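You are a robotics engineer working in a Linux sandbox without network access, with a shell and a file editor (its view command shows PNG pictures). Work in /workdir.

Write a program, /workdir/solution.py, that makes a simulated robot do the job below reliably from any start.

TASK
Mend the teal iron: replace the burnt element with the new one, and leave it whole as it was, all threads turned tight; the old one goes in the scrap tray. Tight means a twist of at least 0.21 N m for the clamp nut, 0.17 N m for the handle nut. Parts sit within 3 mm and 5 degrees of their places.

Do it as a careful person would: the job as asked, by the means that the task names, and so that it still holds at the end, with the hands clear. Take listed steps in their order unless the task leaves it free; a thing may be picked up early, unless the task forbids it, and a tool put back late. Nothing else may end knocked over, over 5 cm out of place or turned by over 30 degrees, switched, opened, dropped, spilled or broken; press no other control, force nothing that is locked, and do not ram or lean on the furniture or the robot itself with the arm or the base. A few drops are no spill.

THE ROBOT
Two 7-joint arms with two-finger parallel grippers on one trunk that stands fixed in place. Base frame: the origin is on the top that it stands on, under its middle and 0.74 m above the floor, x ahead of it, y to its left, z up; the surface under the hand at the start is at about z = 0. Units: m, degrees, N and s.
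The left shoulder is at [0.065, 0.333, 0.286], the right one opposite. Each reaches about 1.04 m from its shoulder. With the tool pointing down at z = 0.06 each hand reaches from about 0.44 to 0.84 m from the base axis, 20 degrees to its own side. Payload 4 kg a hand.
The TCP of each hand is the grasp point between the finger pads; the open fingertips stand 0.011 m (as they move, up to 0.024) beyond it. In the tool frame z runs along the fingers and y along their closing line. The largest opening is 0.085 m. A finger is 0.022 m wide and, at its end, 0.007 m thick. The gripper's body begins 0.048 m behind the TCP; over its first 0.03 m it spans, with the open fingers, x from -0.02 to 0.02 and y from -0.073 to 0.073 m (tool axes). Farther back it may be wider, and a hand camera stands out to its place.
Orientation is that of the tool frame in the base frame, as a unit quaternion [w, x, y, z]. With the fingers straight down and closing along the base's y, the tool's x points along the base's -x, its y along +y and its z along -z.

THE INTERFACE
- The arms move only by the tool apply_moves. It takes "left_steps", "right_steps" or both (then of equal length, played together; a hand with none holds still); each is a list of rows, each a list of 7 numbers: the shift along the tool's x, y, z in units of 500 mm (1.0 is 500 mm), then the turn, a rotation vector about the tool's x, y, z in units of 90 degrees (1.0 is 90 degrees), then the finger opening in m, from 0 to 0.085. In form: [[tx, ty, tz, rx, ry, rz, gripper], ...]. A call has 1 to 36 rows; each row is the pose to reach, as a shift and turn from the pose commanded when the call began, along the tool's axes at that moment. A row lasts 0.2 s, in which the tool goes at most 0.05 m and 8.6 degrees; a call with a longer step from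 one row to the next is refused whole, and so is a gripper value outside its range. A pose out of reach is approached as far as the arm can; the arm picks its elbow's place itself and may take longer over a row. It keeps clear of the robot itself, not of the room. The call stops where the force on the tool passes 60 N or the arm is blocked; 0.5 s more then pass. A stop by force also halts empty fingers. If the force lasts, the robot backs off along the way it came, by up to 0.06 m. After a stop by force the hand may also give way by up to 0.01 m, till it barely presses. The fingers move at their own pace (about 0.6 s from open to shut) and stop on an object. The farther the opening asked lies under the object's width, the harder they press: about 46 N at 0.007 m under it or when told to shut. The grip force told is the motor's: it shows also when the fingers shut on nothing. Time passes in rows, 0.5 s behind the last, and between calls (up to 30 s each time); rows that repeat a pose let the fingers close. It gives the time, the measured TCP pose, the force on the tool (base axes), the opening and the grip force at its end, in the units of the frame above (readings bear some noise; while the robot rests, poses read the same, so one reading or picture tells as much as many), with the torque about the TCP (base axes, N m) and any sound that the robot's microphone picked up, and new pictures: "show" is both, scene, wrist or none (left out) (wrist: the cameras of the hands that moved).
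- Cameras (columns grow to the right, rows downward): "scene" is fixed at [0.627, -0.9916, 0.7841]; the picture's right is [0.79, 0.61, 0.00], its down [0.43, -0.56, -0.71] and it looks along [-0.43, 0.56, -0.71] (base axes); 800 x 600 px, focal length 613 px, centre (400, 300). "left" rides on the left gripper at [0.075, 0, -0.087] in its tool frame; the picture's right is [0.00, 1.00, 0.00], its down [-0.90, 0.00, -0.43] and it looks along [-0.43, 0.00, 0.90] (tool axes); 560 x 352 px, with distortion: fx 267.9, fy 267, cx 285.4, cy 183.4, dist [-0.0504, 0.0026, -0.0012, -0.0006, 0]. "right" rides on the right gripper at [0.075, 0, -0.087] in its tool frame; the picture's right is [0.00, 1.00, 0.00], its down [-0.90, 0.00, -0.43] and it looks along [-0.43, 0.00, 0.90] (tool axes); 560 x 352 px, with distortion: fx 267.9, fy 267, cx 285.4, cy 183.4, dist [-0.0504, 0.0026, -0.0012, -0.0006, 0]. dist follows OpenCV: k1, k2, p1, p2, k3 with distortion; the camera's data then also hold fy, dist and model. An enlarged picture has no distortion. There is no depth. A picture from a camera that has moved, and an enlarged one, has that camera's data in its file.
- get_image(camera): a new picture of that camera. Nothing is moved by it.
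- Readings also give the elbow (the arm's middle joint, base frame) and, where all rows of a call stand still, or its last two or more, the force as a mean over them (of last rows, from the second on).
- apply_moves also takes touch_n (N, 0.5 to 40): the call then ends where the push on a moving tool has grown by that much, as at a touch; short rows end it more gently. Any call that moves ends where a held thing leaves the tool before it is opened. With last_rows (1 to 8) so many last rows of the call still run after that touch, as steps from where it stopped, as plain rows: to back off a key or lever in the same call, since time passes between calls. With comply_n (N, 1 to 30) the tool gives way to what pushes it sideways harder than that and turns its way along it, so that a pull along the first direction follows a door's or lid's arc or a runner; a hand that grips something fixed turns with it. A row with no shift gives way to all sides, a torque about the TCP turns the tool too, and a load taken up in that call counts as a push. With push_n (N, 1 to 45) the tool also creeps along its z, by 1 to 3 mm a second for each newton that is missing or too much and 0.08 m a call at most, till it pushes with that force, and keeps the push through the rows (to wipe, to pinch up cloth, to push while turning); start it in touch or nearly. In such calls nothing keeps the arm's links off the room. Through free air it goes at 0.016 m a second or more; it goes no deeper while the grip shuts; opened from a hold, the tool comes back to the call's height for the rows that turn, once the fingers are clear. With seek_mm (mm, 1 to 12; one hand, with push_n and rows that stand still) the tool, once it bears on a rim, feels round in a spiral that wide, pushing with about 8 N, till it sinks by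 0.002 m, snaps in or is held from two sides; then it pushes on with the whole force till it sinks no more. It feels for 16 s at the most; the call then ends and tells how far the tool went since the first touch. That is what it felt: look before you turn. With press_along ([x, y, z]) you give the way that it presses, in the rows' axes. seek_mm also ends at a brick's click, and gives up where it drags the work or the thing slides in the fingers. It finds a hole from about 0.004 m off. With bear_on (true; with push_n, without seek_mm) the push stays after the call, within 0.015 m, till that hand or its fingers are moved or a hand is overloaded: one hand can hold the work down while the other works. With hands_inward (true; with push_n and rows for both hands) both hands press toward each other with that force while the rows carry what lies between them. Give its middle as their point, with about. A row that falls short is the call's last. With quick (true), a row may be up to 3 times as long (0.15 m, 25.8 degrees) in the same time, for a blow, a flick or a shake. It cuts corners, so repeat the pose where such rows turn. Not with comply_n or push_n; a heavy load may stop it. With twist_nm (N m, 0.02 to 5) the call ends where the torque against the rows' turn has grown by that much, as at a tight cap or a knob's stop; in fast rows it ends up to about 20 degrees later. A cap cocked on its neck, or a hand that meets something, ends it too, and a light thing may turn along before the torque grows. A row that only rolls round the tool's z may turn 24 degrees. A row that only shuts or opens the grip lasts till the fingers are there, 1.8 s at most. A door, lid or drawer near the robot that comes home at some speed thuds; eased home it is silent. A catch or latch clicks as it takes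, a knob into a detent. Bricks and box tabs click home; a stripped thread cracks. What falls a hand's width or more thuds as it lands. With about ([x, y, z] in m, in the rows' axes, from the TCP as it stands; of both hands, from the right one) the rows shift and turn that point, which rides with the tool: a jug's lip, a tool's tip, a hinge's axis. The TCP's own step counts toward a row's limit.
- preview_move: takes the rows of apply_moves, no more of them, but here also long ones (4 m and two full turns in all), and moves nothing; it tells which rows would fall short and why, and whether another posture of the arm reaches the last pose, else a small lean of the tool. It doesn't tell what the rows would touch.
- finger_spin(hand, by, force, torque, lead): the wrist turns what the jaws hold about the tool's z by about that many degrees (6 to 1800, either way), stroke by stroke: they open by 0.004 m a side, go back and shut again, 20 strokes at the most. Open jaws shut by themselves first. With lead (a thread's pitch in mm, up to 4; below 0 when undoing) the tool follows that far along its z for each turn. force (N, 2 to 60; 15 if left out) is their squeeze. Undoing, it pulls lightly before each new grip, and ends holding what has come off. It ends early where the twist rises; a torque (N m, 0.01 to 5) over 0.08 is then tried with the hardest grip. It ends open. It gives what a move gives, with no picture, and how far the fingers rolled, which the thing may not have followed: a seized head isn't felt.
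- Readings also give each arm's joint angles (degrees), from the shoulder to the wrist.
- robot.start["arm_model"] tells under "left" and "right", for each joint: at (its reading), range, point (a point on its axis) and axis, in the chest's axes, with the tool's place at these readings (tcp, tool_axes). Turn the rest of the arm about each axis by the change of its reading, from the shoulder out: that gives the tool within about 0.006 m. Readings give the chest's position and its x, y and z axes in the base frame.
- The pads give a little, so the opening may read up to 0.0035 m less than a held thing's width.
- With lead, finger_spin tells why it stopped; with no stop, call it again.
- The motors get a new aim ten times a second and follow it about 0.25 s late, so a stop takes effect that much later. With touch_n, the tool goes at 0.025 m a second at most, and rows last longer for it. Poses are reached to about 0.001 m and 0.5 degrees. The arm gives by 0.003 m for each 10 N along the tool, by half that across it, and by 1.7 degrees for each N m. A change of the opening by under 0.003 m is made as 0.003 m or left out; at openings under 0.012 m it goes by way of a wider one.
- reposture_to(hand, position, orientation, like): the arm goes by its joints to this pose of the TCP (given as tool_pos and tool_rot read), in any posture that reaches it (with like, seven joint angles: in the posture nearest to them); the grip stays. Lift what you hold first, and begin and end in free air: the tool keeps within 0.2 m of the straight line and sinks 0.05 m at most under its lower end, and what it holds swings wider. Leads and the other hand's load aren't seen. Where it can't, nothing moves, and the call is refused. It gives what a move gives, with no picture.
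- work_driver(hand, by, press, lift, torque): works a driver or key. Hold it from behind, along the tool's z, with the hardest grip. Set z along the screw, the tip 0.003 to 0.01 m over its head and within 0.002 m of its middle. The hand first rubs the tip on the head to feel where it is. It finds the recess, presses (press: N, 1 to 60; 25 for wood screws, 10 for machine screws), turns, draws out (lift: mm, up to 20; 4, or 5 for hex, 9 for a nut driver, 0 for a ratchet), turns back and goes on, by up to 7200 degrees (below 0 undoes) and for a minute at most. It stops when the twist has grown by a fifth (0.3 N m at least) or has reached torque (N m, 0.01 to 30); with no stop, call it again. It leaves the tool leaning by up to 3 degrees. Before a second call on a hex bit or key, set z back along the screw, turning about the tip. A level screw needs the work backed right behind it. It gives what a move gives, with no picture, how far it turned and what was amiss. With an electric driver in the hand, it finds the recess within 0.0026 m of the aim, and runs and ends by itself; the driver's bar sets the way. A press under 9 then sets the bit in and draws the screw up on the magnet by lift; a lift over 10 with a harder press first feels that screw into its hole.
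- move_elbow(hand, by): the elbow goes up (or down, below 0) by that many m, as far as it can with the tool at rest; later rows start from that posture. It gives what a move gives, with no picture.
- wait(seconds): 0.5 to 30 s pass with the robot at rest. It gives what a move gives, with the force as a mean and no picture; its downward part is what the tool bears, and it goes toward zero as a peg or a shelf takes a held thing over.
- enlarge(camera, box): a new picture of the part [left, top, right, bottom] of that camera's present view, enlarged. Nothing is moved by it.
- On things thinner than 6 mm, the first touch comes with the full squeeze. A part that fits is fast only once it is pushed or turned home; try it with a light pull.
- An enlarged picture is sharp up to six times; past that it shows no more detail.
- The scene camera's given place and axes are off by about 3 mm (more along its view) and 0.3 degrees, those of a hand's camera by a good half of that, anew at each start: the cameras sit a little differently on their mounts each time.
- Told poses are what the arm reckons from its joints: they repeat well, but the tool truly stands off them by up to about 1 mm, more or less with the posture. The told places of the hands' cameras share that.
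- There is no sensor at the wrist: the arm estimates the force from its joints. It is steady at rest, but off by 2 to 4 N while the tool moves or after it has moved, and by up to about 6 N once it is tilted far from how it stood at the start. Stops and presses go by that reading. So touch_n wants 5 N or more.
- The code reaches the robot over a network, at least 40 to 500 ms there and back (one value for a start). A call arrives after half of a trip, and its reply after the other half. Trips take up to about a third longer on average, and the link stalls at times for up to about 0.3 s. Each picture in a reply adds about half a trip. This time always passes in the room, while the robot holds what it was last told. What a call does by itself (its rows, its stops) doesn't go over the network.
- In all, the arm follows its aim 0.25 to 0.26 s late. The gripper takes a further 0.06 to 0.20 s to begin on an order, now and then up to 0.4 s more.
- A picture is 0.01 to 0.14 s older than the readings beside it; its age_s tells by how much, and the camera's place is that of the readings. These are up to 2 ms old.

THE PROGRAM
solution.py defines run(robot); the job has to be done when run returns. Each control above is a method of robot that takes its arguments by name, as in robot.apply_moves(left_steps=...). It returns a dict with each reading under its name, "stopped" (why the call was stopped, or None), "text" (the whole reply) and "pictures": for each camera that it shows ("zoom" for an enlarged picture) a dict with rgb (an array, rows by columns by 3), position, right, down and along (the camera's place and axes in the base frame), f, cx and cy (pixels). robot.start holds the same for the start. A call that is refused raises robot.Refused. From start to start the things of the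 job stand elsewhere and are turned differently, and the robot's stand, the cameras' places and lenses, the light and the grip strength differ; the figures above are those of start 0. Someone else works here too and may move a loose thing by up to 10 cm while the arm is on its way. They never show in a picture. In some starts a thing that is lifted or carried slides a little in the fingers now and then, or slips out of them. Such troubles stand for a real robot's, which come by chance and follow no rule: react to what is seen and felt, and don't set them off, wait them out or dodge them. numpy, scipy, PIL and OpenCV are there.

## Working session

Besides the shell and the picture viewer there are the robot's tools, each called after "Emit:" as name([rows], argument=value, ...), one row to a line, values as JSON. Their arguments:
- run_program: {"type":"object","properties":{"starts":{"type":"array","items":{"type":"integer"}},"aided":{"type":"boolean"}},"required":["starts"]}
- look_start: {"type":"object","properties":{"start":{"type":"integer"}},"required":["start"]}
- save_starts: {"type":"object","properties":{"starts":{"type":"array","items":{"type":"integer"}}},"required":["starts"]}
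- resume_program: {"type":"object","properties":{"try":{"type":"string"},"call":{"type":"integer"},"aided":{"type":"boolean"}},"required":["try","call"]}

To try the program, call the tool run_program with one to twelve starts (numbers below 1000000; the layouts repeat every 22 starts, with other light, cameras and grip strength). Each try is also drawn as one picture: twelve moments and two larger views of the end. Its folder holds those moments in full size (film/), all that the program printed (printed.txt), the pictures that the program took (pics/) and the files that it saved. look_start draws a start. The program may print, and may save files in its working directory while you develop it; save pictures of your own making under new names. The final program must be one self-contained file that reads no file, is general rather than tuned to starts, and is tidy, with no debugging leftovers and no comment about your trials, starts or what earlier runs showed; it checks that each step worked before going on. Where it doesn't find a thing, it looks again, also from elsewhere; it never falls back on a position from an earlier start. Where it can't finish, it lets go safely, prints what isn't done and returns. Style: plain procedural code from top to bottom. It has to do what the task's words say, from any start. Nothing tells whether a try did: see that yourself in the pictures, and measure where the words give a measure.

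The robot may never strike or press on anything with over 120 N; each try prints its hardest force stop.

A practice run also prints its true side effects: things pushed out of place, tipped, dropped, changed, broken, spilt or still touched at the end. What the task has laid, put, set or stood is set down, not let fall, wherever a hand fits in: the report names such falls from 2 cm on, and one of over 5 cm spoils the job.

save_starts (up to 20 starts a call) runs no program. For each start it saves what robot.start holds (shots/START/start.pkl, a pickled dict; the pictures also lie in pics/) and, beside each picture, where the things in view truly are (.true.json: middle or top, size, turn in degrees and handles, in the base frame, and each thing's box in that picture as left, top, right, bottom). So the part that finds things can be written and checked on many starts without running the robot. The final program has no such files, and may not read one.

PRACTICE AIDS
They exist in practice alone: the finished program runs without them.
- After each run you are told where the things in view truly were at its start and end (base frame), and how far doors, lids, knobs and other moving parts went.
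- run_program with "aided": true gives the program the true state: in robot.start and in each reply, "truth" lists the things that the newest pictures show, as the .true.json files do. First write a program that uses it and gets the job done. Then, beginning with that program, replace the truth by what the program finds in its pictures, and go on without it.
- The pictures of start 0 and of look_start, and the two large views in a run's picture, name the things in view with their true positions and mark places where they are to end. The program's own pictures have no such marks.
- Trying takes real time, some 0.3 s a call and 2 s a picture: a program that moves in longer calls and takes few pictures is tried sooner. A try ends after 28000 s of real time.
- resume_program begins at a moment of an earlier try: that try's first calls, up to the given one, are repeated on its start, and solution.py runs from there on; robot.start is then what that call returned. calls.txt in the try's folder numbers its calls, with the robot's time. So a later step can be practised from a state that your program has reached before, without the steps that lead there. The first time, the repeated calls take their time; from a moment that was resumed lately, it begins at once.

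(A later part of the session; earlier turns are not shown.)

```bash
cd /workdir; cat src/c_plan.py; cat build.sh; cat dev/log.py
```

```text
# ---------------------------------------------------------------- planning

def joints(hand):
    return np.radians(NOW[hand + '_joint angles'])


def arm_balls(hand, q):
    """The arm from the upper arm to the gripper as balls: their middles for many postures, and their radii."""
    T, points, _ = forward(hand, q)
    shoulder, elbow, wrist = points[:, 1], points[:, 3], points[:, 5]
    middles = np.r_[np.linspace(shoulder, elbow, 9)[3:], np.linspace(elbow, wrist, 8)[1:],
                    np.linspace(wrist, T[:, :3, 3] - 0.135 * T[:, :3, 2], 6)[1:]]
    return middles.transpose(1, 0, 2), np.r_[[0.049] * 5, 0.068, [0.043] * 6, 0.056, [0.04] * 5]


def column(hand):
    return np.linspace(ARM[hand]['points'][0, :3] * [1, 1, 0], ARM[hand]['shoulder'], 15)


def obstacles(hand, but=(), other=None):
    """What a hand has to keep off, as points with a radius each; other: the other arm's posture and opening."""
    far = OTHER[hand]
    q, opening = other or (ARM[far]['rest'], WIDE)
    middles, radii = arm_balls(far, q[None])
    boxes = hand_boxes(opening)
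    gripper = np.r_[corners(boxes).reshape(-1, 3), boxes.mean(1)]
    groups = [(middles[0], radii + np.r_[[0.02] * 15, 0.017, 0.012, 0.006]),
              (moved(forward(far, q[None])[0][0], gripper), 0.01),
              (np.r_[column(far), column(hand)], 0.05 + 0.014 * NOW['care']), (TRUNK, 0.015)]
    for name, T in PLACE.items():
        if name not in but:
            margin = MARGIN.get(name, 0.001 if name in FITTED else 0.006)
            groups.append((moved(T, SKIN[name]), max(margin * NOW['care'], 0.001)))
    return (np.concatenate([points for points, _ in groups]).astype(np.float32),
            np.concatenate([np.broadcast_to(radius, len(points)) for points, radius in groups]).astype(np.float32))


def boxes_clear(T, boxes, cloud):
    """For each pose T, whether the boxes that ride on it keep off the bench top and the obstacles."""
    low, high = boxes[:, 0], boxes[:, 1]
    middle, half = (low.min(0) + high.max(0)) / 2, (high.max(0) - low.min(0)) / 2
    points, radii = cloud
    clear = T[:, 2, 3] + np.minimum(T[:, None, 2, :3] * low, T[:, None, 2, :3] * high).sum(2).min(1) > 0.001
    centres = moved(T, middle[None])[:, 0].astype(np.float32)
    reach = np.linalg.norm(half) + radii
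    near = (points ** 2).sum(1) - 2 * centres @ points.T + (centres ** 2).sum(1)[:, None] < reach ** 2
    for k in np.flatnonzero(clear):
        local, radius = (points[near[k]] - T[k, :3, 3]) @ T[k, :3, :3], radii[near[k]]
        close = (np.abs(local - middle) < half + radius[:, None]).all(1)
        outside = np.maximum(np.maximum(low - local[close, None], local[close, None] - high), 0)
        clear[k] = ((outside ** 2).sum(2).min(1) > radius[close] ** 2).all()
    return clear


def arm_clear(hand, q, cloud, spare=0.):
    middles, sizes = arm_balls(hand, q)
    sizes = sizes + spare * (np.arange(len(sizes)) < 14)
    points, radii = cloud
    low, high = (middles - sizes[:, None]).min((0, 1)), (middles + sizes[:, None]).max((0, 1))
    near = ((points + radii[:, None] > low) & (points - radii[:, None] < high)).all(1)
    gaps = (cdist(middles.reshape(-1, 3), points[near]) - radii[near]).min(1, initial=np.inf)
    return low[2] > 0 and (gaps.reshape(-1, len(sizes)) > sizes).all()


def divided(paths, step=0.02, turn=12):
    """Paths of key poses, all cut into the same short steps."""
    pieces = [paths[:, :1]]
    for a, b in zip(paths.transpose(1, 0, 2), paths.transpose(1, 0, 2)[1:]):
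        count = max(np.linalg.norm((b - a)[:, :3], axis=1).max() / step, np.abs(b - a)[:, 3:].sum(1).max() / turn)
        pieces.append(np.linspace(a, b, int(count) + 2, axis=1)[:, 1:])
    return np.concatenate(pieces, 1)


def first_clear(hand, paths, opening, cloud, start=None, also=None):
    """The number of the first path that the arm can follow without touching, and its first and last posture."""
    paths = np.asarray(paths, float)
    if not len(paths):
        return None
    boxes, backward = hand_boxes(opening), NOW['backward'] and start is None
    swings = np.array([0, -25, 25, -50, 50]) + 25 * NOW['jitter'] if start is None else [0]
    hopeful = np.flatnonzero(within_reach(hand, matrices(paths)).all(1))[:600]
    for batch in np.array_split(hopeful, [8, 40, 120, 240, 360, 480]):
        if not len(batch):
            break
        T = matrices(divided(paths[batch])[:, ::-1 if backward else 1])
        q = postures(hand, T[:, 0], swings) if start is None else np.tile(start, (len(T), 1))
        sound, track = np.ones(len(q), bool), []
        for goals in np.repeat(T, len(swings), axis=0).transpose(1, 0, 2, 3):
            q, miss = inverse(hand, goals, q, 2)
            sound &= (miss < 0.004) & within_limits(hand, q)
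            track.append(q)
        tracks = np.stack(track, 1).reshape(len(T), len(swings), -1, 7)
        for number, poses, ways, fine in zip(batch, T, tracks, sound.reshape(len(T), -1)):
            if fine.any() and (also is None or also(number)) and boxes_clear(poses, boxes, cloud).all():
                for way in sorted(ways[fine], key=lambda way: np.abs(way[:, 2]).max()):
                    ends = way[[-1, 0] if backward else [0, -1]]
                    if arm_clear(hand, way[::2], cloud) and (start is not None or arm_clear(hand, ends, cloud, 0.012)):
                        return (number, *ends)
    return None


def joint_line_clear(hand, a, b, cloud):
    """Whether the arm can go straight in its joints from a to b."""
    q = np.linspace(a, b, int(np.abs(b - a).max() / 0.06) + 4)[1:-1]
    T, points, _ = forward(hand, q)
    upper_arm = np.linspace(points[:, 1], points[:, 3], 6, axis=1)
    T[:, 2, 3] -= 0.015 * np.sin(np.linspace(0, np.pi, len(T))) ** 2
    unfolded = np.linalg.norm(upper_arm - moved(T, np.array([[0, 0, -0.05]])), axis=2).min() > 0.13
    return unfolded and arm_clear(hand, q[::2], cloud) and boxes_clear(T, hand_boxes(ARM[hand]['opening']), cloud).all()


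def gaps_to(T, boxes, points):
    """How far each point is from the boxes that ride on T."""
    local = moved(np.linalg.inv(T), points)[:, None]
    return np.linalg.norm(np.maximum(np.maximum(boxes[:, 0] - local, local - boxes[:, 1]), 0), axis=2).min(1)


def eased(hand, cloud):
    """The obstacles with no wider margins than the arm has from them now."""
    points, radii = cloud
    middles, sizes = arm_balls(hand, joints(hand)[None])
    gaps = np.minimum((np.linalg.norm(points[:, None] - middles, axis=2) - sizes).min(1),
                      gaps_to(forward(hand, joints(hand)[None])[0][0], hand_boxes(ARM[hand]['opening']), points))
    return points[gaps > 0.003], np.minimum(radii, gaps - 0.003)[gaps > 0.003].astype(np.float32)


def plan_travel(hand, goal, cloud):
    """Postures that lead through free air to the goal: two trees of them are grown, anew if need be, till they meet."""
    start = joints(hand)
    if joint_line_clear(hand, start, goal, cloud):
        return [goal]
    for count in range(15000):
        if count % 500 == 0:
            trees = [[[start]], [[goal]]]
        mine, theirs = trees[count % 2], trees[1 - count % 2]
        branch = mine[RANDOM.integers(len(mine))]
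        upward = RANDOM.normal([0, -0.5, 0, -0.2, 0, 0, 0], [0.6, 0.3, 0.6, 0.4, 0.7, 0.5, 0.9])
        q = branch[-1] + RANDOM.uniform(0.1, 0.5) * upward
        if within_limits(hand, q) and joint_line_clear(hand, branch[-1], q, cloud):
            mine.append(branch + [q])
            nearest = min(theirs, key=lambda way: np.abs(way[-1] - q).sum())
            if joint_line_clear(hand, q, nearest[-1], cloud):
                way = (mine[-1] + nearest[::-1])[::1 if count % 2 == 0 else -1]
                for k in range(len(way) - 2, 0, -1):
                    if joint_line_clear(hand, way[k - 1], way[k + 1], cloud):
                        del way[k]
                return way[1:]
    raise Trouble('no free way for the %s arm' % hand)


def rest_posture(hand):
    """A posture with the hand high up, away from the iron, the wall and the other arm's way to the iron."""
    bearings = np.radians(np.arange(-80, 50, 10))
    q = np.zeros((len(bearings), 7)) + np.radians([0, 0, 0, 55, 0, 100, 0])
    q[:, 0] = ARM[hand]['side'] * bearings
    tools = forward(hand, q)[0][:, :3, 3]
    local = moved(np.linalg.inv(PLACE['jig']), tools)
    way = np.linspace(ARM[OTHER[hand]]['shoulder'], PLACE['jig'][:3, 3] + [0.15, 0, 0], 20)
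    room = np.minimum(np.hypot(0.8 * local[:, 0], local[:, 1]), 1.6 * cKDTree(way[:, :2]).query(tools[:, :2])[0])
    return q[np.argmax(np.minimum(room, 0.6) - 5 * np.maximum(local[:, 1] - 0.22, 0))]


def doubt(scale, count=None):
    """Costs by chance that grow as a step keeps going wrong, so that it is tried in other ways."""
    return RANDOM.uniform(0, scale * max(NOW['troubles'] - 1, 0), count)


def by_reach(point):
    """The hands, with the one first that reaches a point best."""
    return sorted(HANDS, key=lambda hand: abs(np.linalg.norm((point - ARM[hand]['shoulder'])[:2]) - 0.47) + doubt(0.15))


def grips(name, T, by_studs=False):
    """The ways to grip a part at T, and what each costs; no finger fits between an element's block and the stud."""
    if name in TUMBLING and not upright(T):
        leans = np.r_[[28, 37, 45, 53] * (name in ROUND), 60, 66, 73, 90:181:15] + 6 * abs(NOW['jitter'])
        ways = list(itertools.product([0] if name in ROUND else (STUD, -STUD), (90, 270), np.r_[leans, -leans]))
        costs = [abs(abs(lean) % 90 - 45) / 15 * (name in ROUND) for _, _, lean in ways]
        return np.array([pinching(name, *way) for way in ways]), costs + doubt(1, len(ways))
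    if name in ROUND:
        spins = np.arange(KNOB_FLAT * (name == 'knob'), 360, 30) + 30 * NOW['jitter']
        ways = itertools.product(spins, (0, 6, -6, 14, -14, 24, -24), [0])
    elif 'element' in name:
        leans = np.array([12, 18, 24, 30, 37, 44, 52, 0, -13, -26]) + 6 * NOW['jitter']
        ways = [(spin, way * lean, 0) for spin, way in ((0, 1), (180, -1)) for lean in leans]
        ways += [] if by_studs else itertools.product((90, 270), (0, 14, -14, 28, -28, 42), [0])
    else:
        tilt = 1.5 if name == 'handle' else 3
        leans = np.array([0, 5, -5, 12, -12, 20, -20, 30, -30]) + 6 * NOW['jitter']
        ways = itertools.product((0, 180), leans, (0, tilt, -tilt))
    ways = list(ways)
    costs = [abs(lean) / 8 + 0.3 * (lean < 0) + 2.5 * (tilt != 0) + 5 * ('element' in name and spin % 180 != 0)
             for spin, lean, tilt in ways]
    return np.array([gripping(name, *way) for way in ways]), costs + doubt(1, len(ways))


def overdue():
    return time.process_time() > NOW['until']


def persistently(plan, *args, rounds=5):
    """What a planner gives; where it finds nothing in time, it tries the grips in between, and closer margins."""
    for jitter, backward, care in ((0, False, 1), (0, True, 1), (0.5, False, 1),
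                                   (-0.25, True, 0.6), (0.25, False, 0.35))[:rounds]:
        NOW.update(jitter=jitter, backward=backward, care=care, until=time.process_time() + PATIENCE)
        route = plan(*args)
        if route:
            break
    NOW.update(jitter=0, backward=False, care=1, until=np.inf)
    return route


def seat(name):
    """Where a part comes to rest on the iron: a nut does so on top of its thread."""
    return PLACE['sole'] @ SEAT[name] @ pose(z=TURNS * PITCH.get(name, 0))


def upright(T):
    return T[2, 2] > 0.85


def over_iron(name, T):
    return np.linalg.norm((T - seat(name))[:2, 3]) < 0.008 and T[2, 3] > 0.01 and upright(T)


def at_home(name):
    """Whether a part is on the iron and all the way down."""
    if name in ROUND:
        return name in FITTED and PLACE[name][2, 3] < seat(name)[2, 3] + 0.006
    return name in FITTED and apart(PLACE[name], seat(name)) < 0.005


def in_tray(name, T):
    return (np.abs(moved(np.linalg.inv(PLACE['tray']) @ T, SKIN[name])).max(0) < [0.104, 0.054, 0.03]).all()


def can_grip(hand, name, T, cloud):
    """Whether the hand can come down to each of the poses T, with its fingers open for that part."""
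    fine = within_reach(hand, T) & within_reach(hand, matrices(hovering(numbers(T))))
    for height in (0, 0.03, 0.06):
        fine[fine] = boxes_clear(pose(z=height) @ T[fine], hand_boxes(GRIP[name][3]), cloud)
    return fine


def can_take(name, T, holds, clouds):
    """Whether an arm can come down to a part at T in any of its holds; holds and clouds are given for each hand."""
    for hand, some in holds.items():
        ends = numbers((T @ some)[can_grip(hand, name, T @ some, clouds[hand])])
        if first_clear(hand, np.stack([hovering(ends), ends], 1), GRIP[name][3], clouds[hand]):
            return True
    return False


def plan_carry(hand, name, goals, helper=None, hold=None):
    """A clear route that takes a part up, across and down to one of the goals; given a hold, from where it is held.

    The route's key poses are: above the part, at it, lifted, half way, over the goal, at it, and above it."""
    cloud, told = obstacles(hand, [name]), ARM[hand]['told']
    if hold is None:
        start = PLACE[name]
        holds, costs = grips(name, start, name in FITTED or over_iron(name, goals[0]))
        fine = can_grip(hand, name, start @ holds, obstacles(hand, [name], helper))
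        holds, costs = holds[fine], costs[fine] + np.abs(wrapped(numbers(start @ holds[fine])[:, 3] - told[3])) / 150
        if name == 'knob' and name in FITTED:
            # A stretched arm has little strength left to pull with, so its wrist should lean toward the shoulder.
            wrists = (start @ holds @ pose(z=-WRIST))[:, :2, 3]
            costs += 45 * np.maximum(np.linalg.norm(wrists - ARM[hand]['shoulder'][:2], axis=1) - 0.52, 0)
    else:
        start, holds, costs = matrices(told) @ np.linalg.inv(hold), hold[None], np.zeros(1)
    if upright(goals[0]) and (name in PITCH or name == 'knob' and not over_iron(name, goals[0])):
        yaws = numbers(start)[3] + np.array([0, 45, -45, 90, -90, 150, -150])
        goals = [pose(*goal[:3, 3], yaw) for goal in goals for yaw in yaws]
    goals = np.array(goals)
    fine = can_grip(hand, name, (goals @ holds[:, None]).reshape(-1, 4, 4), cloud)
    pairs = np.argwhere(fine.reshape(-1, len(goals)))
    if not len(pairs):
        return None
    grip_of, goal_of = pairs[::len(pairs) // 600 + 1].T
    top = SPINDLE_TOP if name in ('knob', 'clamp nut') else STUD_TOP
    lowest = np.array([max(top + 0.014 if over_iron(name, T) else T[2, 3] + 0.035 for T in (start, goal))
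                       for goal in goals])
    pair, long_way, extra, bulge = np.array(list(itertools.product(
        range(len(grip_of)), (0, 1), (0.012, 0, 0.06, 0.12), (0, 0.04, -0.04, 0.1, -0.1)))).T
    grip_of, goal_of = grip_of[pair.astype(int)], goal_of[pair.astype(int)]
    a = numbers(start @ holds[grip_of], told)
    b = numbers(goals[goal_of] @ holds[grip_of], a)
    b[:, 3] -= long_way * np.copysign(360, b[:, 3] - a[:, 3])
< truncated lines 289-415 >
...ouds) for hold in first]]
        legs[1][hand] = second[np.any([can_grip(hand, name, goal @ second, opened) for goal in goals], 0)]
    if not all(any(map(len, leg.values())) for leg in legs):
        return None
    spots, cost = free_spots(name, 20, roll)
    for leg in legs:
        cost[~np.any([within_reach(hand, spots[:, None] @ leg[hand], 0.005).any(1) for hand in HANDS], 0)] = np.inf
    while cost.min(initial=np.inf) < np.inf and tries < 30 and not overdue():
        spot = spots[np.argmin(cost)]
        cost[np.abs(spots - spot).max((1, 2)) < 0.015] = np.inf
        if all(can_take(name, spot, leg, clouds) for leg in legs):
            route, tries = plan_move(name, [spot]), tries + 1
            PLACE[name] = spot
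            onward = route and without(above, plan_move, name, goals)
            PLACE[name] = now
            if onward:
                return route
        cost += 0.01 * (np.abs((spots - spot) * [0.06, 0.06, 0, 1]).max((1, 2)) < 0.04)
    return None


def roomy_spots(name):
    """Some spots where a hand that leans far can stand a fallen part up, and from which it can be taken again."""
    spots, cost = free_spots(name)
    clouds, found = {hand: obstacles(hand, [name]) for hand in HANDS}, []
    pinches, plain = grips(name, PLACE[name])[0], grips(name, pose())[0]
    legs = [dict.fromkeys(HANDS, holds) for holds in (pinches[pinches[:, 2, 2] < -0.2], plain)]
    for spot in spots[np.argsort(cost)[::5]]:
        if len(found) < 30 and all(apart(spot, other) > 0.04 for other in found) and not overdue():
            found += [spot] * all(can_take(name, spot, leg, clouds) for leg in legs)
    return found


def plan_shifting(name):
    """A route that takes a fallen part, just as it lies, to a spot with more room round it."""
    spots = free_spots(name, 45, 90 * round(numbers(PLACE[name])[5] / 90))[0]
    points = obstacles('left', [name])[0]
    tall = cKDTree(points[(points[:, 2] > 0.02) & (points[:, 2] < 0.2), :2])
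    gain = tall.query(spots[:, :2, 3])[0] - tall.query(PLACE[name][:2, 3])[0]
    for _ in range(20):
        if gain.max(initial=0) < 0.015:
            break
        away = np.linalg.norm((spots - spots[np.argmax(gain)])[:, :2, 3], axis=1)
        route = plan_move(name, spots[away < 0.001])
        if route:
            return route
        gain[away < 0.03] = 0
    return None


def plan_righting(name):
    """A route that stands a fallen part up, or else lays it on its side for that, or else shifts it."""
    goals = roomy_spots(name)
    route = goals and (plan_move(name, goals) or plan_staging(name, goals))
    for _ in range(7):
        if goals and not route and on_end(name, PLACE[name]):
            PLACE[name] = PLACE[name] @ pose(yaw=135)
            route = plan_staging(name, goals)
    return route or plan_shifting(name)


def tray_goals():
    return [PLACE['tray'] @ pose(z=TRAY_FLOOR, yaw=yaw) @ pose(-0.002) for yaw in (0, 180)]


def room_taken(name, route):
    """The points over which the hand is low at the ends of a part's route."""
    boxes = corners(hand_boxes(GRIP[name][3]))
    hand = np.linspace(boxes[:, :4], boxes[:, 4:], 3).reshape(-1, 3)
    hand = moved(matrices(route['keys'][[1, 5]]), hand).reshape(-1, 3)
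    return hand[hand[:, 2] < 0.07]


def keep_spots():
    """Share out the bench before anything is laid on it: room for the elements' ways, then the largest part first.

    Tell whether each part has a spot and the new element still has a way to the iron."""
    order, home = list(SEAT), [seat('new element')]
    SPOT.clear()
    WANTED.clear()
    for name, goals in (('burnt element', tray_goals()), ('new element', home)):
        route = without(order[:order.index(name)], plan_move, name, goals)
        if route:
            WANTED.extend(room_taken(name, route)[:, :2])
    for name in ('hood', 'plate', 'handle', 'knob', 'clamp nut', 'front nut', 'rear nut'):
        route = without(order[:order.index(name)], persistently, plan_parking, name)
        if not route:
            return False
        SPOT[name] = route['goal']
    now = dict(PLACE)
    PLACE.update(SPOT)
    route = without(['burnt element'], plan_move, 'new element', home)
    PLACE.update(now)
    return bool(route)


def round_nut(name, spins, lean):
    """The tool's poses as it grips a nut from those sides."""
    turns = np.outer(spins, [0, 0, 0, 1, 0, 0])
    return numbers(pose(*PLACE[name][:3, 3]) @ matrices(turns) @ gripping(name, 0, lean), turns + [0, 0, 0, 0, 0, 180])


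def plan_strokes(name, way):
    """The longest clear stroke for turning a nut that way (1 undoes)."""
    opening, best = GRIP[name][3], None
    for handicap, hand in enumerate(by_reach(PLACE[name][:3, 3])):
        cloud, options = obstacles(hand, [name]), []
        for lean in (0, 4, -4, 9, -9, 15, -15, 24, -24):
            spins = numbers(PLACE['sole'])[3] + way * np.arange(0, 360, 10) + 10 * NOW['jitter']
            T = matrices(round_nut(name, spins, lean))
            free = within_reach(hand, T) & boxes_clear(T, hand_boxes(opening), cloud)
            for first, count in itertools.product(range(36), (14, 12, 10, 8, 6, 4)):
                cost = 0.3 * handicap + 10 / count + abs(lean) / 30 + 0.2 * (lean != 0) + doubt(0.3)
                if free[(first + np.arange(count + 1)) % 36].all() and (not best or cost < best['cost']):
                    swept = spins[first] + way * np.linspace(0, 10 * count, 13)
                    options.append(dict(hand=hand, cost=cost, lean=lean, spins=swept))
        options.sort(key=lambda option: option['cost'])
        paths = [round_nut(name, option['spins'], option['lean']) for option in options]
        found = first_clear(hand, [[hovering(path[0]), *path] for path in paths], opening, cloud)
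        if found:
            best = dict(options[found[0]], posture=found[1], keys=[hovering(paths[found[0]][0])])
    return best


def plan_knob():
    """A way for one hand to press on the hood, and a route for the other to take the knob meanwhile."""
    deck, plinth = SOLIDS['hood'][0][2], SOLIDS['hood'][1][2]
    for hand in sorted(HANDS, key=lambda hand: np.linalg.norm(ARM[hand]['shoulder'] - PLACE['knob'][:3, 3])):
        helper, alone = OTHER[hand], plan_parking('knob', [hand])
        if not alone:
            continue
        points, radii = obstacles(helper)
        pulling = inverse(hand, matrices([alone['keys'][1]]), alone['posture'][None], 10)[0]
        middles, sizes = arm_balls(hand, np.r_[[alone['posture']], pulling])
        cloud = np.r_[points, middles[0], middles[1]].astype(np.float32), np.r_[radii, sizes, sizes]
        for spots, opening in (([(0.038, 0, plinth), (-0.038, 0, plinth)], 0.024),
                               ([(u, v, plinth) for u in (0.034, -0.034) for v in (0.013, -0.013)], 0),
                               ([(u, v, deck) for u in (0.022, -0.022) for v in (0.034, -0.034)], 0)):
            options = []
            for lean, (u, v, z), yaw in itertools.product((-45, 55, 45, 62, -36), spots, range(0, 360, 10)):
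                if opening == 0 or yaw % 180 == 0:
                    tip = PLACE['hood'] @ pose(u, v, z + 0.004, yaw, -lean, 180)
                    touch = tip @ pose(0.011 * np.sign(lean), 0, -finger_end(opening))
                    options.append([numbers(touch @ pose(z=-0.09)), numbers(touch)])
            for _ in range(4):
                found = first_clear(helper, options, opening, cloud)
                if not found:
                    break
                keys, options = options[found[0]], options[found[0] + 1:]
                pressing = inverse(helper, matrices([keys[1]]), found[1][None], 10)[0][0]
                route = plan_parking('knob', [hand], (pressing, opening))
                if route and arm_clear(hand, route['posture'][None], obstacles(hand, other=(pressing, opening))):
                    return dict(route, helper=dict(hand=helper, keys=keys, opening=opening, posture=found[1]))
    return None


def plan_view(hand, point, distance, turn=0):
    """A pose and a posture from which a hand's camera looks down at a point."""
    options = []
    for yaw, slant in itertools.product(range(0, 360, 30), (15, 0, 30, 42)):
        camera = pose(*point, yaw, slant, 180) @ pose(z=-distance)
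        six = numbers(camera @ pose(pitch=25.5) @ pose(-0.075, 0, 0.087))
        options.append((abs(slant - 12) / 20 + abs(wrapped(yaw - ARM[hand]['told'][3] - turn)) / 120, [six]))
    options = [keys for _, keys in sorted(options, key=lambda option: option[0])]
    points, radii = obstacles(hand)
    found = first_clear(hand, options, WIDE, (points, radii + 0.015))
    return found and dict(hand=hand, keys=options[found[0]], posture=found[1])
#!/bin/sh
# build.sh final | log | truth
cd /workdir; cat src/[a-f]*.py > solution.py
[ "$1" = truth ] && cat dev/truth.py >> solution.py
[ "$1" != final ] && cat dev/log.py >> solution.py
[ -n "$2" ] && cat "$2" >> solution.py
python -m py_compile solution.py

# ---- development logging
import pickle, time, traceback, builtins
np.set_printoptions(precision=4, suppress=True, linewidth=220)
DEV = dict(n=0, pic=0, truth={}, ctx=[])
def log(*a):
    with open('log.txt', 'a') as f: builtins.print(*a, file=f)
def print(*a):
    log('>> PRINT', *a)
    if DEV.get('loud', 0) < 6 or str(a[0]).startswith(('Stopped', 'The iron')): DEV['loud'] = DEV.get('loud', 0) + 1; builtins.print(*a)
_command = command
def command(control, **k):
    try: r = _command(control, **k)
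    except NOW['robot'].Refused as e: log('REFUSED', control, e); raise
    DEV['n'] += 1
    if control not in ('enlarge', 'get_image'):
        h = k.get('hand') or ('left' if 'left_steps' in k else 'right')
        ks = {a: (np.round(b).tolist() if a == 'like' else b) for a, b in k.items() if 'steps' not in a and a not in ('hand', 'position', 'orientation', 'press_along')}
        extra = [l for l in r['text'].split('\n') if not l.startswith(('left_', 'right_', 'time', 'chest', 'stop', 'truth', 'left joints', 'right joints'))]
        s = numbers(tool(h))
        log(f"{DEV['n']} [{NOW['time']:.0f}] {h[0]} {control[:5]}{len(k.get(h + '_steps', []))} {ks or ''} p{NOW[h + '_tool_pos']} a{s[3:].round(1).tolist()} F{NOW[h + '_wrist_force']} T{NOW[h + '_ft_torque'][2]} w{NOW[h + '_gripper_width']} q{[round(x) for x in NOW[h + '_joint angles']]} {(r['stopped'] or '').replace('the force on the tool changed by as much as was asked', 'TOUCH').split('; the commanded')[0][11:130]} {str(extra or '')[:300]}")
    return r
_snapshot = snapshot
def snapshot(*a, **k):
    view = _snapshot(*a, **k); DEV['pic'] += 1
    kind, name = DEV['ctx'][-1] if DEV['ctx'] else ('none', '')
    rec = dict(kind=kind, name=name, view={k: v for k, v in view.items() if k in ('camera', 'pose', 'f', 'centre', 'size')}, png=cv2.imencode('.png', view['rgb'][..., ::-1])[1].tobytes(), n=DEV['n'], time=NOW['time'],
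               place=dict(PLACE), fitted=set(FITTED), truth=NOW.get('truth'), tools={h: tool(h) for h in HANDS}, widths={h: NOW[h + '_gripper_width'] for h in HANDS},
               joints={h: joints(h) for h in HANDS}, holds={h: (ARM[h]['part'], ARM[h]['hold']) for h in HANDS}, shifts={h: ARM[h]['shift'].copy() for h in HANDS})
    with open('records.pkl', 'ab') as f: pickle.dump(rec, f)
    return view
TN = {'rear nut': ('handle nut', 0, .007), 'front nut': ('handle nut', 0, .007), 'handle': ('iron handle', 0, .029), 'knob': ('heat knob', 0, .007), 'hood': ('iron hood', .004, .023),
      'clamp nut': ('clamp nut', 0, .0065), 'plate': ('pressure plate', .0105, .0055), 'burnt element': ('burnt element', .0025, .0115), 'new element': ('new element', .0025, .0115),
      'sole': ('soleplate', .011, .07), 'tray': ('scrap tray', 0, .004), 'leaflet': ('leaflet', 0, .133)}
def versus(name, T):
    n, du, dz = TN[name]; c = [t for t in NOW.get('truth') or [] if t['name'] == n]; p = moved(T, np.array([[du, 0, dz]]))[0]
    if not c: return ''
    t = min(c, key=lambda t: np.linalg.norm(t.get('centre', t.get('top')) - p))
    return 'err %s yaw %.1f tilt %s' % (((p - t.get('centre', t.get('top'))) * 1000).round(1), 0 if name in ROUND else wrapped(2 * (numbers(T)[3] - t['yaw'] - 90 * (name == 'tray'))) / 2, t.get('tilt'))
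def six(T): return numbers(T, (0,) * 6).round(4)
def seeing(fn, result=None):
    f = globals()[fn]
    def g(*a, **k):
        name = a[0] if a and a[0] in TN else ARM[a[0]]['part'] if fn == 'check_hold' else 'burnt element' if fn == 'element_clings' else 'leaflet' if fn == 'find_leaflet' else 'sole'
        before = PLACE.get(name); DEV['ctx'].append((fn, name)); DEV['scores'] = []; t = time.process_time()
        try: r = f(*a, **k)
        finally: DEV['ctx'].pop()
        T = r if isinstance(r, np.ndarray) else PLACE[name]
        log(f"@@ {fn} {name} #{DEV['pic']} {time.process_time() - t:.0f}s", '' if T is r else r, 'scores', DEV['scores'][-12:], six(T), '' if before is None else 'moved %.1f' % (1000 * apart(before, T)), versus(name, T),
            *(['sole', versus('sole', PLACE['sole'])] if fn == 'sighted' and name not in ROUND and at_home(name) else []), *([ARM[a[0]]['shift'] * 1000] if fn == 'calibrate' else []))
        return r
    globals()[fn] = g
_rolled_over = rolled_over
def rolled_over(*a):
    r = _rolled_over(*a); log('   ways', DEV['pic'], np.round([f[0] for f in r], 2).tolist()); return r
for _n in ('examine', 'sighted', 'check_hold', 'element_clings', 'locate', 'find_iron', 'find_leaflet', 'calibrate'): seeing(_n)
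_best_fit = best_fit
def best_fit(*a):
    r = _best_fit(*a); DEV['scores'].append(round(float(r[0]), 2)); return r
def traced(name):
    f = globals()[name]
    def g(*a, **k):
        t = time.process_time(); log(f"## [{NOW['time']:.0f}] {name}", *[x for x in a if isinstance(x, (str, int, float))])
        if name in ('attempt', 'unscrew', 'screw_on', 'tighten', 'free_hands'):
            with open('states.pkl', 'ab') as o: pickle.dump(dict(n=DEV['n'], name=name, args=[x for x in a if isinstance(x, str)], PLACE=PLACE, FITTED=FITTED, SPOT=SPOT, WANTED=WANTED, ARM=ARM, NOW={k: v for k, v in NOW.items() if k not in ('robot', 'pictures')}), o)
        r = f(*a, **k)
        if name.startswith(('plan', 'twist', 'keep', 'element', 'persist', 'tighten')): log('   ->', f'{time.process_time() - t:.1f}s', {a: (np.round(b, 3).tolist() if a != 'keys' else np.round(np.array(b)[[1, 5] if len(b) > 6 else [0]], 3).tolist()) for a, b in r.items() if a in ('keys', 'lean', 'cost')} if isinstance(r, dict) else r)
        return r
    globals()[name] = g
for _n in ('bring', 'attempt', 'plan_route', 'unscrew', 'screw_on', 'undo', 'tighten', 'press_knob', 'come_to_nut', 'part_plate', 'pull_knob', 'slide_on', 'lay_down', 'free_hands', 'keep_spots', 'lift', 'approach'): traced(_n)
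_run = run
def run(robot):
    pickle.dump({k: v for k, v in robot.start.items()}, open('start.pkl', 'wb'))
    try: _run(robot)
    except Exception: log(traceback.format_exc()); builtins.print(traceback.format_exc()[-600:])
```

```bash
cd /workdir; cat src/f_job.py
```

```text
# ---------------------------------------------------------------- handling the parts

def come_clear(hand):
    """Take the empty hand straight up; one that leans far is drawn back first."""
    told = ARM[hand]['told']
    if told[2] < 0.165:
        if abs(told[4]) > 57:
            feel(hand, numbers(matrices(told) @ pose(z=-0.045), told))
        glide(hand, [hovering(ARM[hand]['told'])], 0.02)


def come_down(hand, goal):
    glide(hand, [raised(goal, ARM[hand]['told'][2] - goal[2])])
    if feel(hand, goal) > 0.001:
        raise Trouble('the %s hand met something on its way down' % hand)


def check_grip(name, hand):
    widths = (GRIP[name][2], 0.016) if 'element' in name else (GRIP[name][2],)
    if min(abs(NOW[hand + '_gripper_width'] - width) for width in widths) > 0.004:
        raise Trouble('the fingers did not close on the %s' % name)


def grasp(name, hand):
    set_fingers(hand, 0)
    check_grip(name, hand)


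def release(name, hand):
    follow_hand(hand)
    ARM[hand]['hold'] = None
    set_fingers(hand, GRIP[name][3])


def approach(name, route, alone=True):
    """Look at a part from above and come down round it; tell whether it still lay where the route begins."""
    hand, keys, before = route['hand'], route['keys'], PLACE[name]
    begin(route, GRIP[name][3], alone)
    seen = sighted(name, hand)
    if alone and not seen:
        locate(name)
    if apart(before, PLACE[name]) > 0.005 or not (seen or alone):
        return False
    if not seen:
        begin(route, GRIP[name][3])
    grip = numbers(PLACE[name] @ route['hold'], keys[1])
    keys[:3] += grip - keys[1]
    come_down(hand, grip)
    return True


def take(name, route):
    grasp(name, route['hand'])
    ARM[route['hand']].update(hold=route['hold'], part=name)


def line_up(hand, goal):
    """Bring the held part to a pose exactly, as the arm falls a little short of what it is told."""
    for _ in range(4):
        follow_hand(hand)
        told, now = ARM[hand]['told'], PLACE[ARM[hand]['part']]
        if apart(now, goal) > 0.0003:
            glide(hand, [numbers(goal @ np.linalg.inv(now) @ matrices(told), told)] * 2, 0.01)


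def lift(name, route):
    if feel(route['hand'], route['keys'][2], force=10) > 0.002:
        raise Stuck('the %s does not come up' % name)
    FITTED.discard(name)


def part_plate(route):
    """Take the plate off the burnt element, which clings to it unless the fingertips bear on it."""
    hand, keys = route['hand'], route['keys']
    feel(hand, raised(keys[1], -0.009), 0.002, 5, near=0.009)
    take('plate', route)
    lower = tool(hand)[2, 3] - keys[1][2]
    keys[:] = raised(keys, lower)
    ARM[hand]['hold'] = route['hold'] = pose(z=lower) @ route['hold']
    glide(hand, [raised(keys[1], 0.022)])
    follow_hand(hand)
    if element_clings(hand):
        lay_down('plate', hand, keys[1])
        raise Trouble('the burnt element clings to the plate')
    lift('plate', route)


def lay_down(name, hand, goal):
    """Lower a part till it touches, and let go of it there."""
    if feel(hand, raised(goal, 0.012)) or not feel(hand, raised(goal, -0.008), 0.002, near=0.012):
        follow_hand(hand)
        AVOID.append(moved(PLACE[name], SKIN[name]))
        raise Trouble('the %s found no rest where it should' % name)
    release(name, hand)


def slide_on(name, hand):
    """Lower a part along the studs or the spindle till it is home, and let go of it there."""
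    home = seat(name)
    if name in ROUND:
        home[:3, :3] = pose(yaw=numbers(PLACE[name])[3])[:3, :3]
    tips = SPINDLE_TOP if name in ('knob', 'clamp nut') else STUD_TOP
    line_up(hand, pose(z=tips + 0.006 - home[2, 3]) @ home)
    for seek in (2, 4, 0):
        follow_hand(hand)
        feel(hand, raised(ARM[hand]['told'], home[2, 3] - PLACE[name][2, 3] - 0.005), 0.003, near=0.008)
        follow_hand(hand)
        slid = PLACE[name][2, 3] - home[2, 3] > 0.003 and check_hold(hand)
        if PLACE[name][2, 3] - home[2, 3] < (0.0055 if name == 'knob' else 0.003):
            release(name, hand)
            PLACE[name] = home
            FITTED.add(name)
            SPOT.pop(name, None)
            return
        if slid or not seek:
            break
        push(hand, 8, seek_mm=seek)
    raise Trouble('the %s does not go home' % name)


def press_knob(hand):
    """Press the knob home with the shut fingers."""
    told = ARM[hand]['told']
    top = pose(*PLACE['knob'][:2, 3], SEAT['knob'][2, 3] + SOLIDS['knob'][0][2], *told[3:])
    goal = numbers(top @ pose(0.011 * np.clip(-told[4] / 5, -1, 1), z=-finger_end(0)), told)
    glide(hand, [raised(told, 0.028), raised(goal, 0.012)])
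    set_fingers(hand, 0)
    for _ in range(3):
        feel(hand, raised(goal, -0.004), 0.002, near=0.01)
        before = tool(hand)[2, 3]
        push(hand, 45)
        home = 'snap' in NOW['text'] or 0.0012 < before - tool(hand)[2, 3] < 0.005 or before < goal[2] + 0.0005
        glide(hand, [raised(goal, 0.012)])
        if home:
            return set_fingers(hand, GRIP['knob'][3])
    raise Trouble('the knob does not snap home')


def deliver(name, route):
    """Carry a lifted part to the end of its route and leave it there."""
    hand, keys, goal = route['hand'], route['keys'], route['goal']
    glide(hand, keys[3:5])
    slid = check_hold(hand)
    if in_tray(name, goal) and not tray_stays(hand):
        raise Trouble('the tray is not where it was')
    if over_iron(name, goal):
        if slid:
            raise Trouble('the %s has slid in the fingers' % name)
        slide_on(name, hand)
        if name == 'knob':
            press_knob(hand)
        return come_clear(hand)
    down = numbers(goal @ ARM[hand]['hold'], keys[5]) if slid else keys[5]
    glide(hand, [raised(down, keys[4][2] - down[2])])
    lay_down(name, hand, down)
    PLACE[name] = goal
    come_clear(hand)
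    things = [name, 'tray'] if in_tray(name, goal) else [name]
    for thing in [thing for thing in things if not sighted(thing, hand)]:
        locate(thing)


def set_down(hand):
    """Lay what a hand holds on a free spot, or back on the iron if it has not left the studs."""
    name = ARM[hand]['part']
    check_hold(hand)
    if name not in FITTED:
        spots, cost = free_spots(name)
        routes = (plan_carry(hand, name, [spots[k]], hold=ARM[hand]['hold']) for k in np.argsort(cost)[:400:8])
        route = next(filter(None, routes), None)
        if route and not feel(hand, route['keys'][2], force=10):
            glide(hand, route['keys'][3:5])
    follow_hand(hand)
    feel(hand, raised(ARM[hand]['told'], -0.01 - PLACE[name][2, 3]), 0.004)
    release(name, hand)


def free_hands():
    """After trouble: lay down what is still held, and take both hands up."""
    for hand in HANDS * 2:
        try:
            if ARM[hand]['hold'] is not None:
                set_down(hand)
            elif ARM[hand]['opening'] == 0:
                set_fingers(hand, min(WIDE, NOW[hand + '_gripper_width'] + 0.012))
            come_clear(hand)
        except Trouble as trouble:
            print(trouble)


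def recover(trouble):
    """Get ready for another go, unless this step has gone wrong too often."""
    NOW['troubles'] += 1
    if NOW['troubles'] > 12:
        raise trouble
    print('Trying again, as %s.' % trouble)
    free_hands()


def insist(step, *args):
    """Do a step, with two more goes if it goes wrong."""
    for _ in range(2):
        try:
            return step(*args)
        except Trouble as trouble:
            recover(trouble)
    return step(*args)


def attempt(name, route):
    """One go at moving a part along its route; if that fails, find out where the part is."""
    hand = route['hand']
    try:
        if over_iron(name, route['goal']) or in_tray(name, route['goal']):
            begin(dict(route, posture=route['last'], keys=route['keys'][6:]), GRIP[name][3])
        if over_iron(name, route['goal']) and not sighted('sole', hand):
            raise Trouble('the studs are not where they were')
        if in_tray(name, route['goal']) and not tray_stays(hand):
            raise Trouble('the tray is not where it was')
        if 'helper' in route:
            pull_knob(route)
        elif not approach(name, route):
            return
        elif name == 'plate' and at_home(name) and 'burnt element' in FITTED:
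            part_plate(route)
        else:
            take(name, route)
            lift(name, route)
        deliver(name, route)
    except Trouble as trouble:
        recover(trouble)
        if in_tray(name, route['goal']):
            insist(locate, 'tray')
        insist(locate, name)
        if isinstance(trouble, Stuck) and name in PITCH:
            undo(name, 2)


def plan_route(name, target, rounds=5):
    """A route to the target or to a stop on the way; a part that has fallen over is stood up first."""
    if not upright(PLACE[name]):
        plans = [(plan_righting, name)]
    elif target == 'bench':
        plans = [(plan_knob,) if name == 'knob' and at_home(name) else (plan_parking, name)]
    else:
        goals = tray_goals() if target == 'tray' else [seat(name)]
        plans = [(plan_move, name, goals), (plan_staging, name, goals)]
    return next(filter(None, (persistently(*plan, rounds=rounds) for plan in plans)), None)


def clear_way(name, target):
    """Lay another part elsewhere if it is what keeps this one from its target; tell whether there was one."""
    loose = [other for other in SEAT if other != name and other not in FITTED and not in_tray(other, PLACE[other])]
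    for other in sorted(loose, key=lambda other: np.linalg.norm((PLACE[other] - PLACE[name])[:2, 3])):
        T = PLACE.pop(other)
        SPOT.pop(other, None)
        route = plan_route(name, target, 1)
        PLACE[other] = T
        if route and upright(T):
            AVOID.append(np.r_[room_taken(name, route), moved(route['goal'], SKIN[name])])
            route = persistently(plan_parking, other, rounds=2)
            AVOID.pop()
            if route and apart(route['goal'], T) > 0.02:
                attempt(other, route)
                return True
    return False


def arrived(name, target):
    if target == 'bench':
        return name not in FITTED and upright(PLACE[name]) and PLACE[name][2, 3] < (0.05 if name == 'plate' else 0.003)
    return in_tray(name, PLACE[name]) if target == 'tray' else at_home(name)


def bring(name, target):
    """Bring a part to the bench, the tray or the iron, however many goes that takes."""
    for _ in range(15):
        if arrived(name, target):
            NOW['troubles'] = 0
            return
        route = plan_route(name, target)
        if route:
            attempt(name, route)
        elif not clear_way(name, target):
            raise Trouble('the %s has no way to the %s' % (name, target))
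    raise Trouble('the %s is not on the %s' % (name, target))


def pull_knob(route):
    """Pull the knob off its spindle while the other hand holds the iron down by its hood."""
    hand, helper = route['hand'], route['helper']
    far = helper['hand']
    begin(helper, helper['opening'])
    glide(far, helper['keys'][1:], 0.015)
    try:
        if not feel(far, raised(helper['keys'][1], -0.012), 0.002, near=0.012):
            raise Trouble('the %s hand did not find the hood' % far)
        push(far, 45, bear_on=True)
        if not approach('knob', route, alone=False):
            raise Trouble('the knob is not where it was')
        take('knob', route)
        for force in (36, 8):
            if not glide(hand, [raised(route['keys'][1], 0.035)], 0.002, touch_n=force):
                break
        lift('knob', route)
    finally:
        glide(far, helper['keys'][::-1], 0.015)
    rest(far)


# ---------------------------------------------------------------- threads

def come_to_nut(name, way):
    """Plan the strokes for a nut, and grip it ready for the first."""
    strokes = persistently(plan_strokes, name, way)
    if not strokes:
        raise Trouble('no room to turn the %s' % name)
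    hand = strokes['hand']
    begin(strokes, GRIP[name][3])
    if not sighted(name, hand):
        raise Trouble('the %s is not where it was' % name)
    come_down(hand, round_nut(name, strokes['spins'][:1], strokes['lean'])[0])
    grasp(name, hand)
    return strokes


def leave_nut(name, hand):
    set_fingers(hand, GRIP[name][3])
    come_clear(hand)


def regrip(name, strokes):
    """Let go of the nut, roll back to where the strokes begin, and grip it again."""
    hand, first = strokes['hand'], strokes['spins'][0]
    told = ARM[hand]['told']
    back = list(round_nut(name, np.linspace(told[3], first, int(abs(told[3] - first) / ROLL) + 2), strokes['lean']))
    play(hand, [told, *back, back[-1]], [GRIP[name][3]] * (len(back) + 1) + [0])
    check_grip(name, hand)


def stroke(name, strokes, press=0., roll=ROLL, **options):
    """Turn the gripped nut, following its thread; give the turns made and whether the twist ended them."""
    hand, (first, last) = strokes['hand'], strokes['spins'][[0, -1]]
    spins = np.linspace(first, last, int(abs(last - first) / roll) + 2)
    height = PLACE[name][2, 3] - SEAT[name][2, 3]
    rise = np.clip(height + PITCH[name] * (spins - first) / 360, 0, (TURNS + 0.3) * PITCH[name]) - height
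    keys = round_nut(name, spins, strokes['lean']) + np.outer(rise - press * (spins != first), [0, 0, 1, 0, 0, 0])
    stopped = play(hand, keys[1:], **options)
    at = int(np.argmin(np.abs(spins - ARM[hand]['told'][3])))
    PLACE[name] = pose(z=rise[at]) @ PLACE[name]
    regrip(name, strokes)
    return abs(spins[at] - first) / 360, stopped


def room_for_stroke(name, strokes):
    """Whether the arm, whose elbow wanders from stroke to stroke, can make one more."""
    hand = strokes['hand']
    path = round_nut(name, np.r_[strokes['spins'], strokes['spins'][-2::-1]], strokes['lean'])
    return (abs(joints(hand)[2]) < 1.2
            and first_clear(hand, [path], GRIP[name][3], obstacles(hand, [name]), joints(hand)) is not None)


def undo(name, turns):
    while turns > 0:
        try:
            strokes, room = come_to_nut(name, 1), True
            while turns > 0 and room:
                turns -= stroke(name, strokes)[0]
                room = room_for_stroke(name, strokes)
            leave_nut(name, strokes['hand'])
        except Trouble as trouble:
            recover(trouble)


def running(turns, stops):
    """Whether to turn a nut on: not once it is felt tight well past its seat, is jammed, or has found no seat."""
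    return stops < (3 if turns > TURNS + 0.3 else 8) and turns < 2 * TURNS


def tighten(name):
    """Run a nut down and turn it tight; tell whether the twist shows that it is.

    The twist reads only roughly, so near the seat each stroke that it ends is followed by a slow one that nothing
    ends. On a tight nut the pads then slip, at about twice the twist asked for and before the thread would strip."""
    turns, stops = 0, 0
    while running(turns, stops):
        try:
            strokes, room = come_to_nut(name, -1), True
            while running(turns, stops) and room:
                twist = 0.3 if turns < TURNS + 2 else 0.25
                made, stopped = stroke(name, strokes, 0.0008 * (turns < 1.2), twist_nm=twist)
                turns, stops = turns + made, stops + 1 if stopped else 0
                if stopped and turns > TURNS - 0.5:
                    turns += stroke(name, dict(strokes, spins=strokes['spins'][0] - np.array([0, 40])), roll=3)[0]
                room = room_for_stroke(name, strokes)
            leave_nut(name, strokes['hand'])
        except Trouble as trouble:
            recover(trouble)
    return stops >= 3 and turns > TURNS


def unscrew(name):
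    undo(name, TURNS + 1)
    bring(name, 'bench')


def screw_on(name):
    """Put a nut on and turn it tight; one that has not found its thread is taken off and put on anew."""
    for _ in range(3):
        bring(name, 'iron')
        if tighten(name):
            PLACE[name] = pose(*PLACE[name][:2, 3], SEAT[name][2, 3])
            return
        unscrew(name)
    raise Trouble('the %s does not run down its thread' % name)


# ---------------------------------------------------------------- the job

def survey():
    """Find the iron and all that stands round it."""
    PLACE['sole'] = PLACE['jig'] = PLACE['kits'] = PLACE['backdrop'] = find_iron()
    for name in list(SEAT)[:-1]:
        PLACE[name] = PLACE['sole'] @ SEAT[name]
        FITTED.add(name)
    for hand in HANDS:
        ARM[hand]['rest'] = rest_posture(hand)
    for hand in HANDS:
        insist(rest, hand)
    PLACE['leaflet'] = insist(find_leaflet)
    for hand in by_reach(PLACE['sole'][:3, 3])[::-1]:
        insist(calibrate, hand)
    PLACE['jig'] = PLACE['kits'] = PLACE['backdrop'] = PLACE['sole']
    for name, along in (('tray', -0.2), ('new element', 0.2)):
        PLACE[name] = PLACE['jig'] @ pose(along)
        insist(locate, name)
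    NOW['troubles'] = 0


def make_room():
    """Keep a spot for each part, and first lay the new element elsewhere if it would not get to the iron else."""
    for _ in range(3):
        if keep_spots():
            return
        kept = dict(SPOT)
        SPOT.clear()
        route = plan_staging('new element', [seat('new element')])
        SPOT.update(kept)
        if not route or apart(route['goal'], PLACE['new element']) < 0.02:
            return
        attempt('new element', route)


def run(robot):
    NOW.update(robot.start, robot=robot, jitter=0, backward=False, care=1, until=np.inf, troubles=0)
    for hand in HANDS:
        mount = np.linalg.inv(tool(hand)) @ camera_pose(robot.start['pictures'][hand])
        ARM[hand] = dict(read_arm(robot.start, hand), told=numbers(tool(hand)), opening=WIDE, hold=None, part=None,
                         mount=mount, shift=np.zeros(3))
    parts = list(SEAT)[:7]
    left = ['take the %s off' % name for name in parts] + ['scrap the burnt element']
    left += ['fit the %s' % name for name in ['new element'] + parts[::-1]]
    try:
        survey()
        make_room()
        for name in parts:
            if name in PITCH:
                unscrew(name)
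            else:
                bring(name, 'bench')
            left.pop(0)
        bring('burnt element', 'tray')
        left.pop(0)
        for name in ['new element'] + parts[::-1]:
            if name in PITCH:
                screw_on(name)
            else:
                bring(name, 'iron')
            left.pop(0)
        for hand in HANDS:
            insist(rest, hand)
        print('The iron is mended.')
    except (Trouble, robot.Refused) as trouble:
        print('Stopped, as %s. Not done: %s.' % (trouble, '; '.join(left)))
        free_hands()
```

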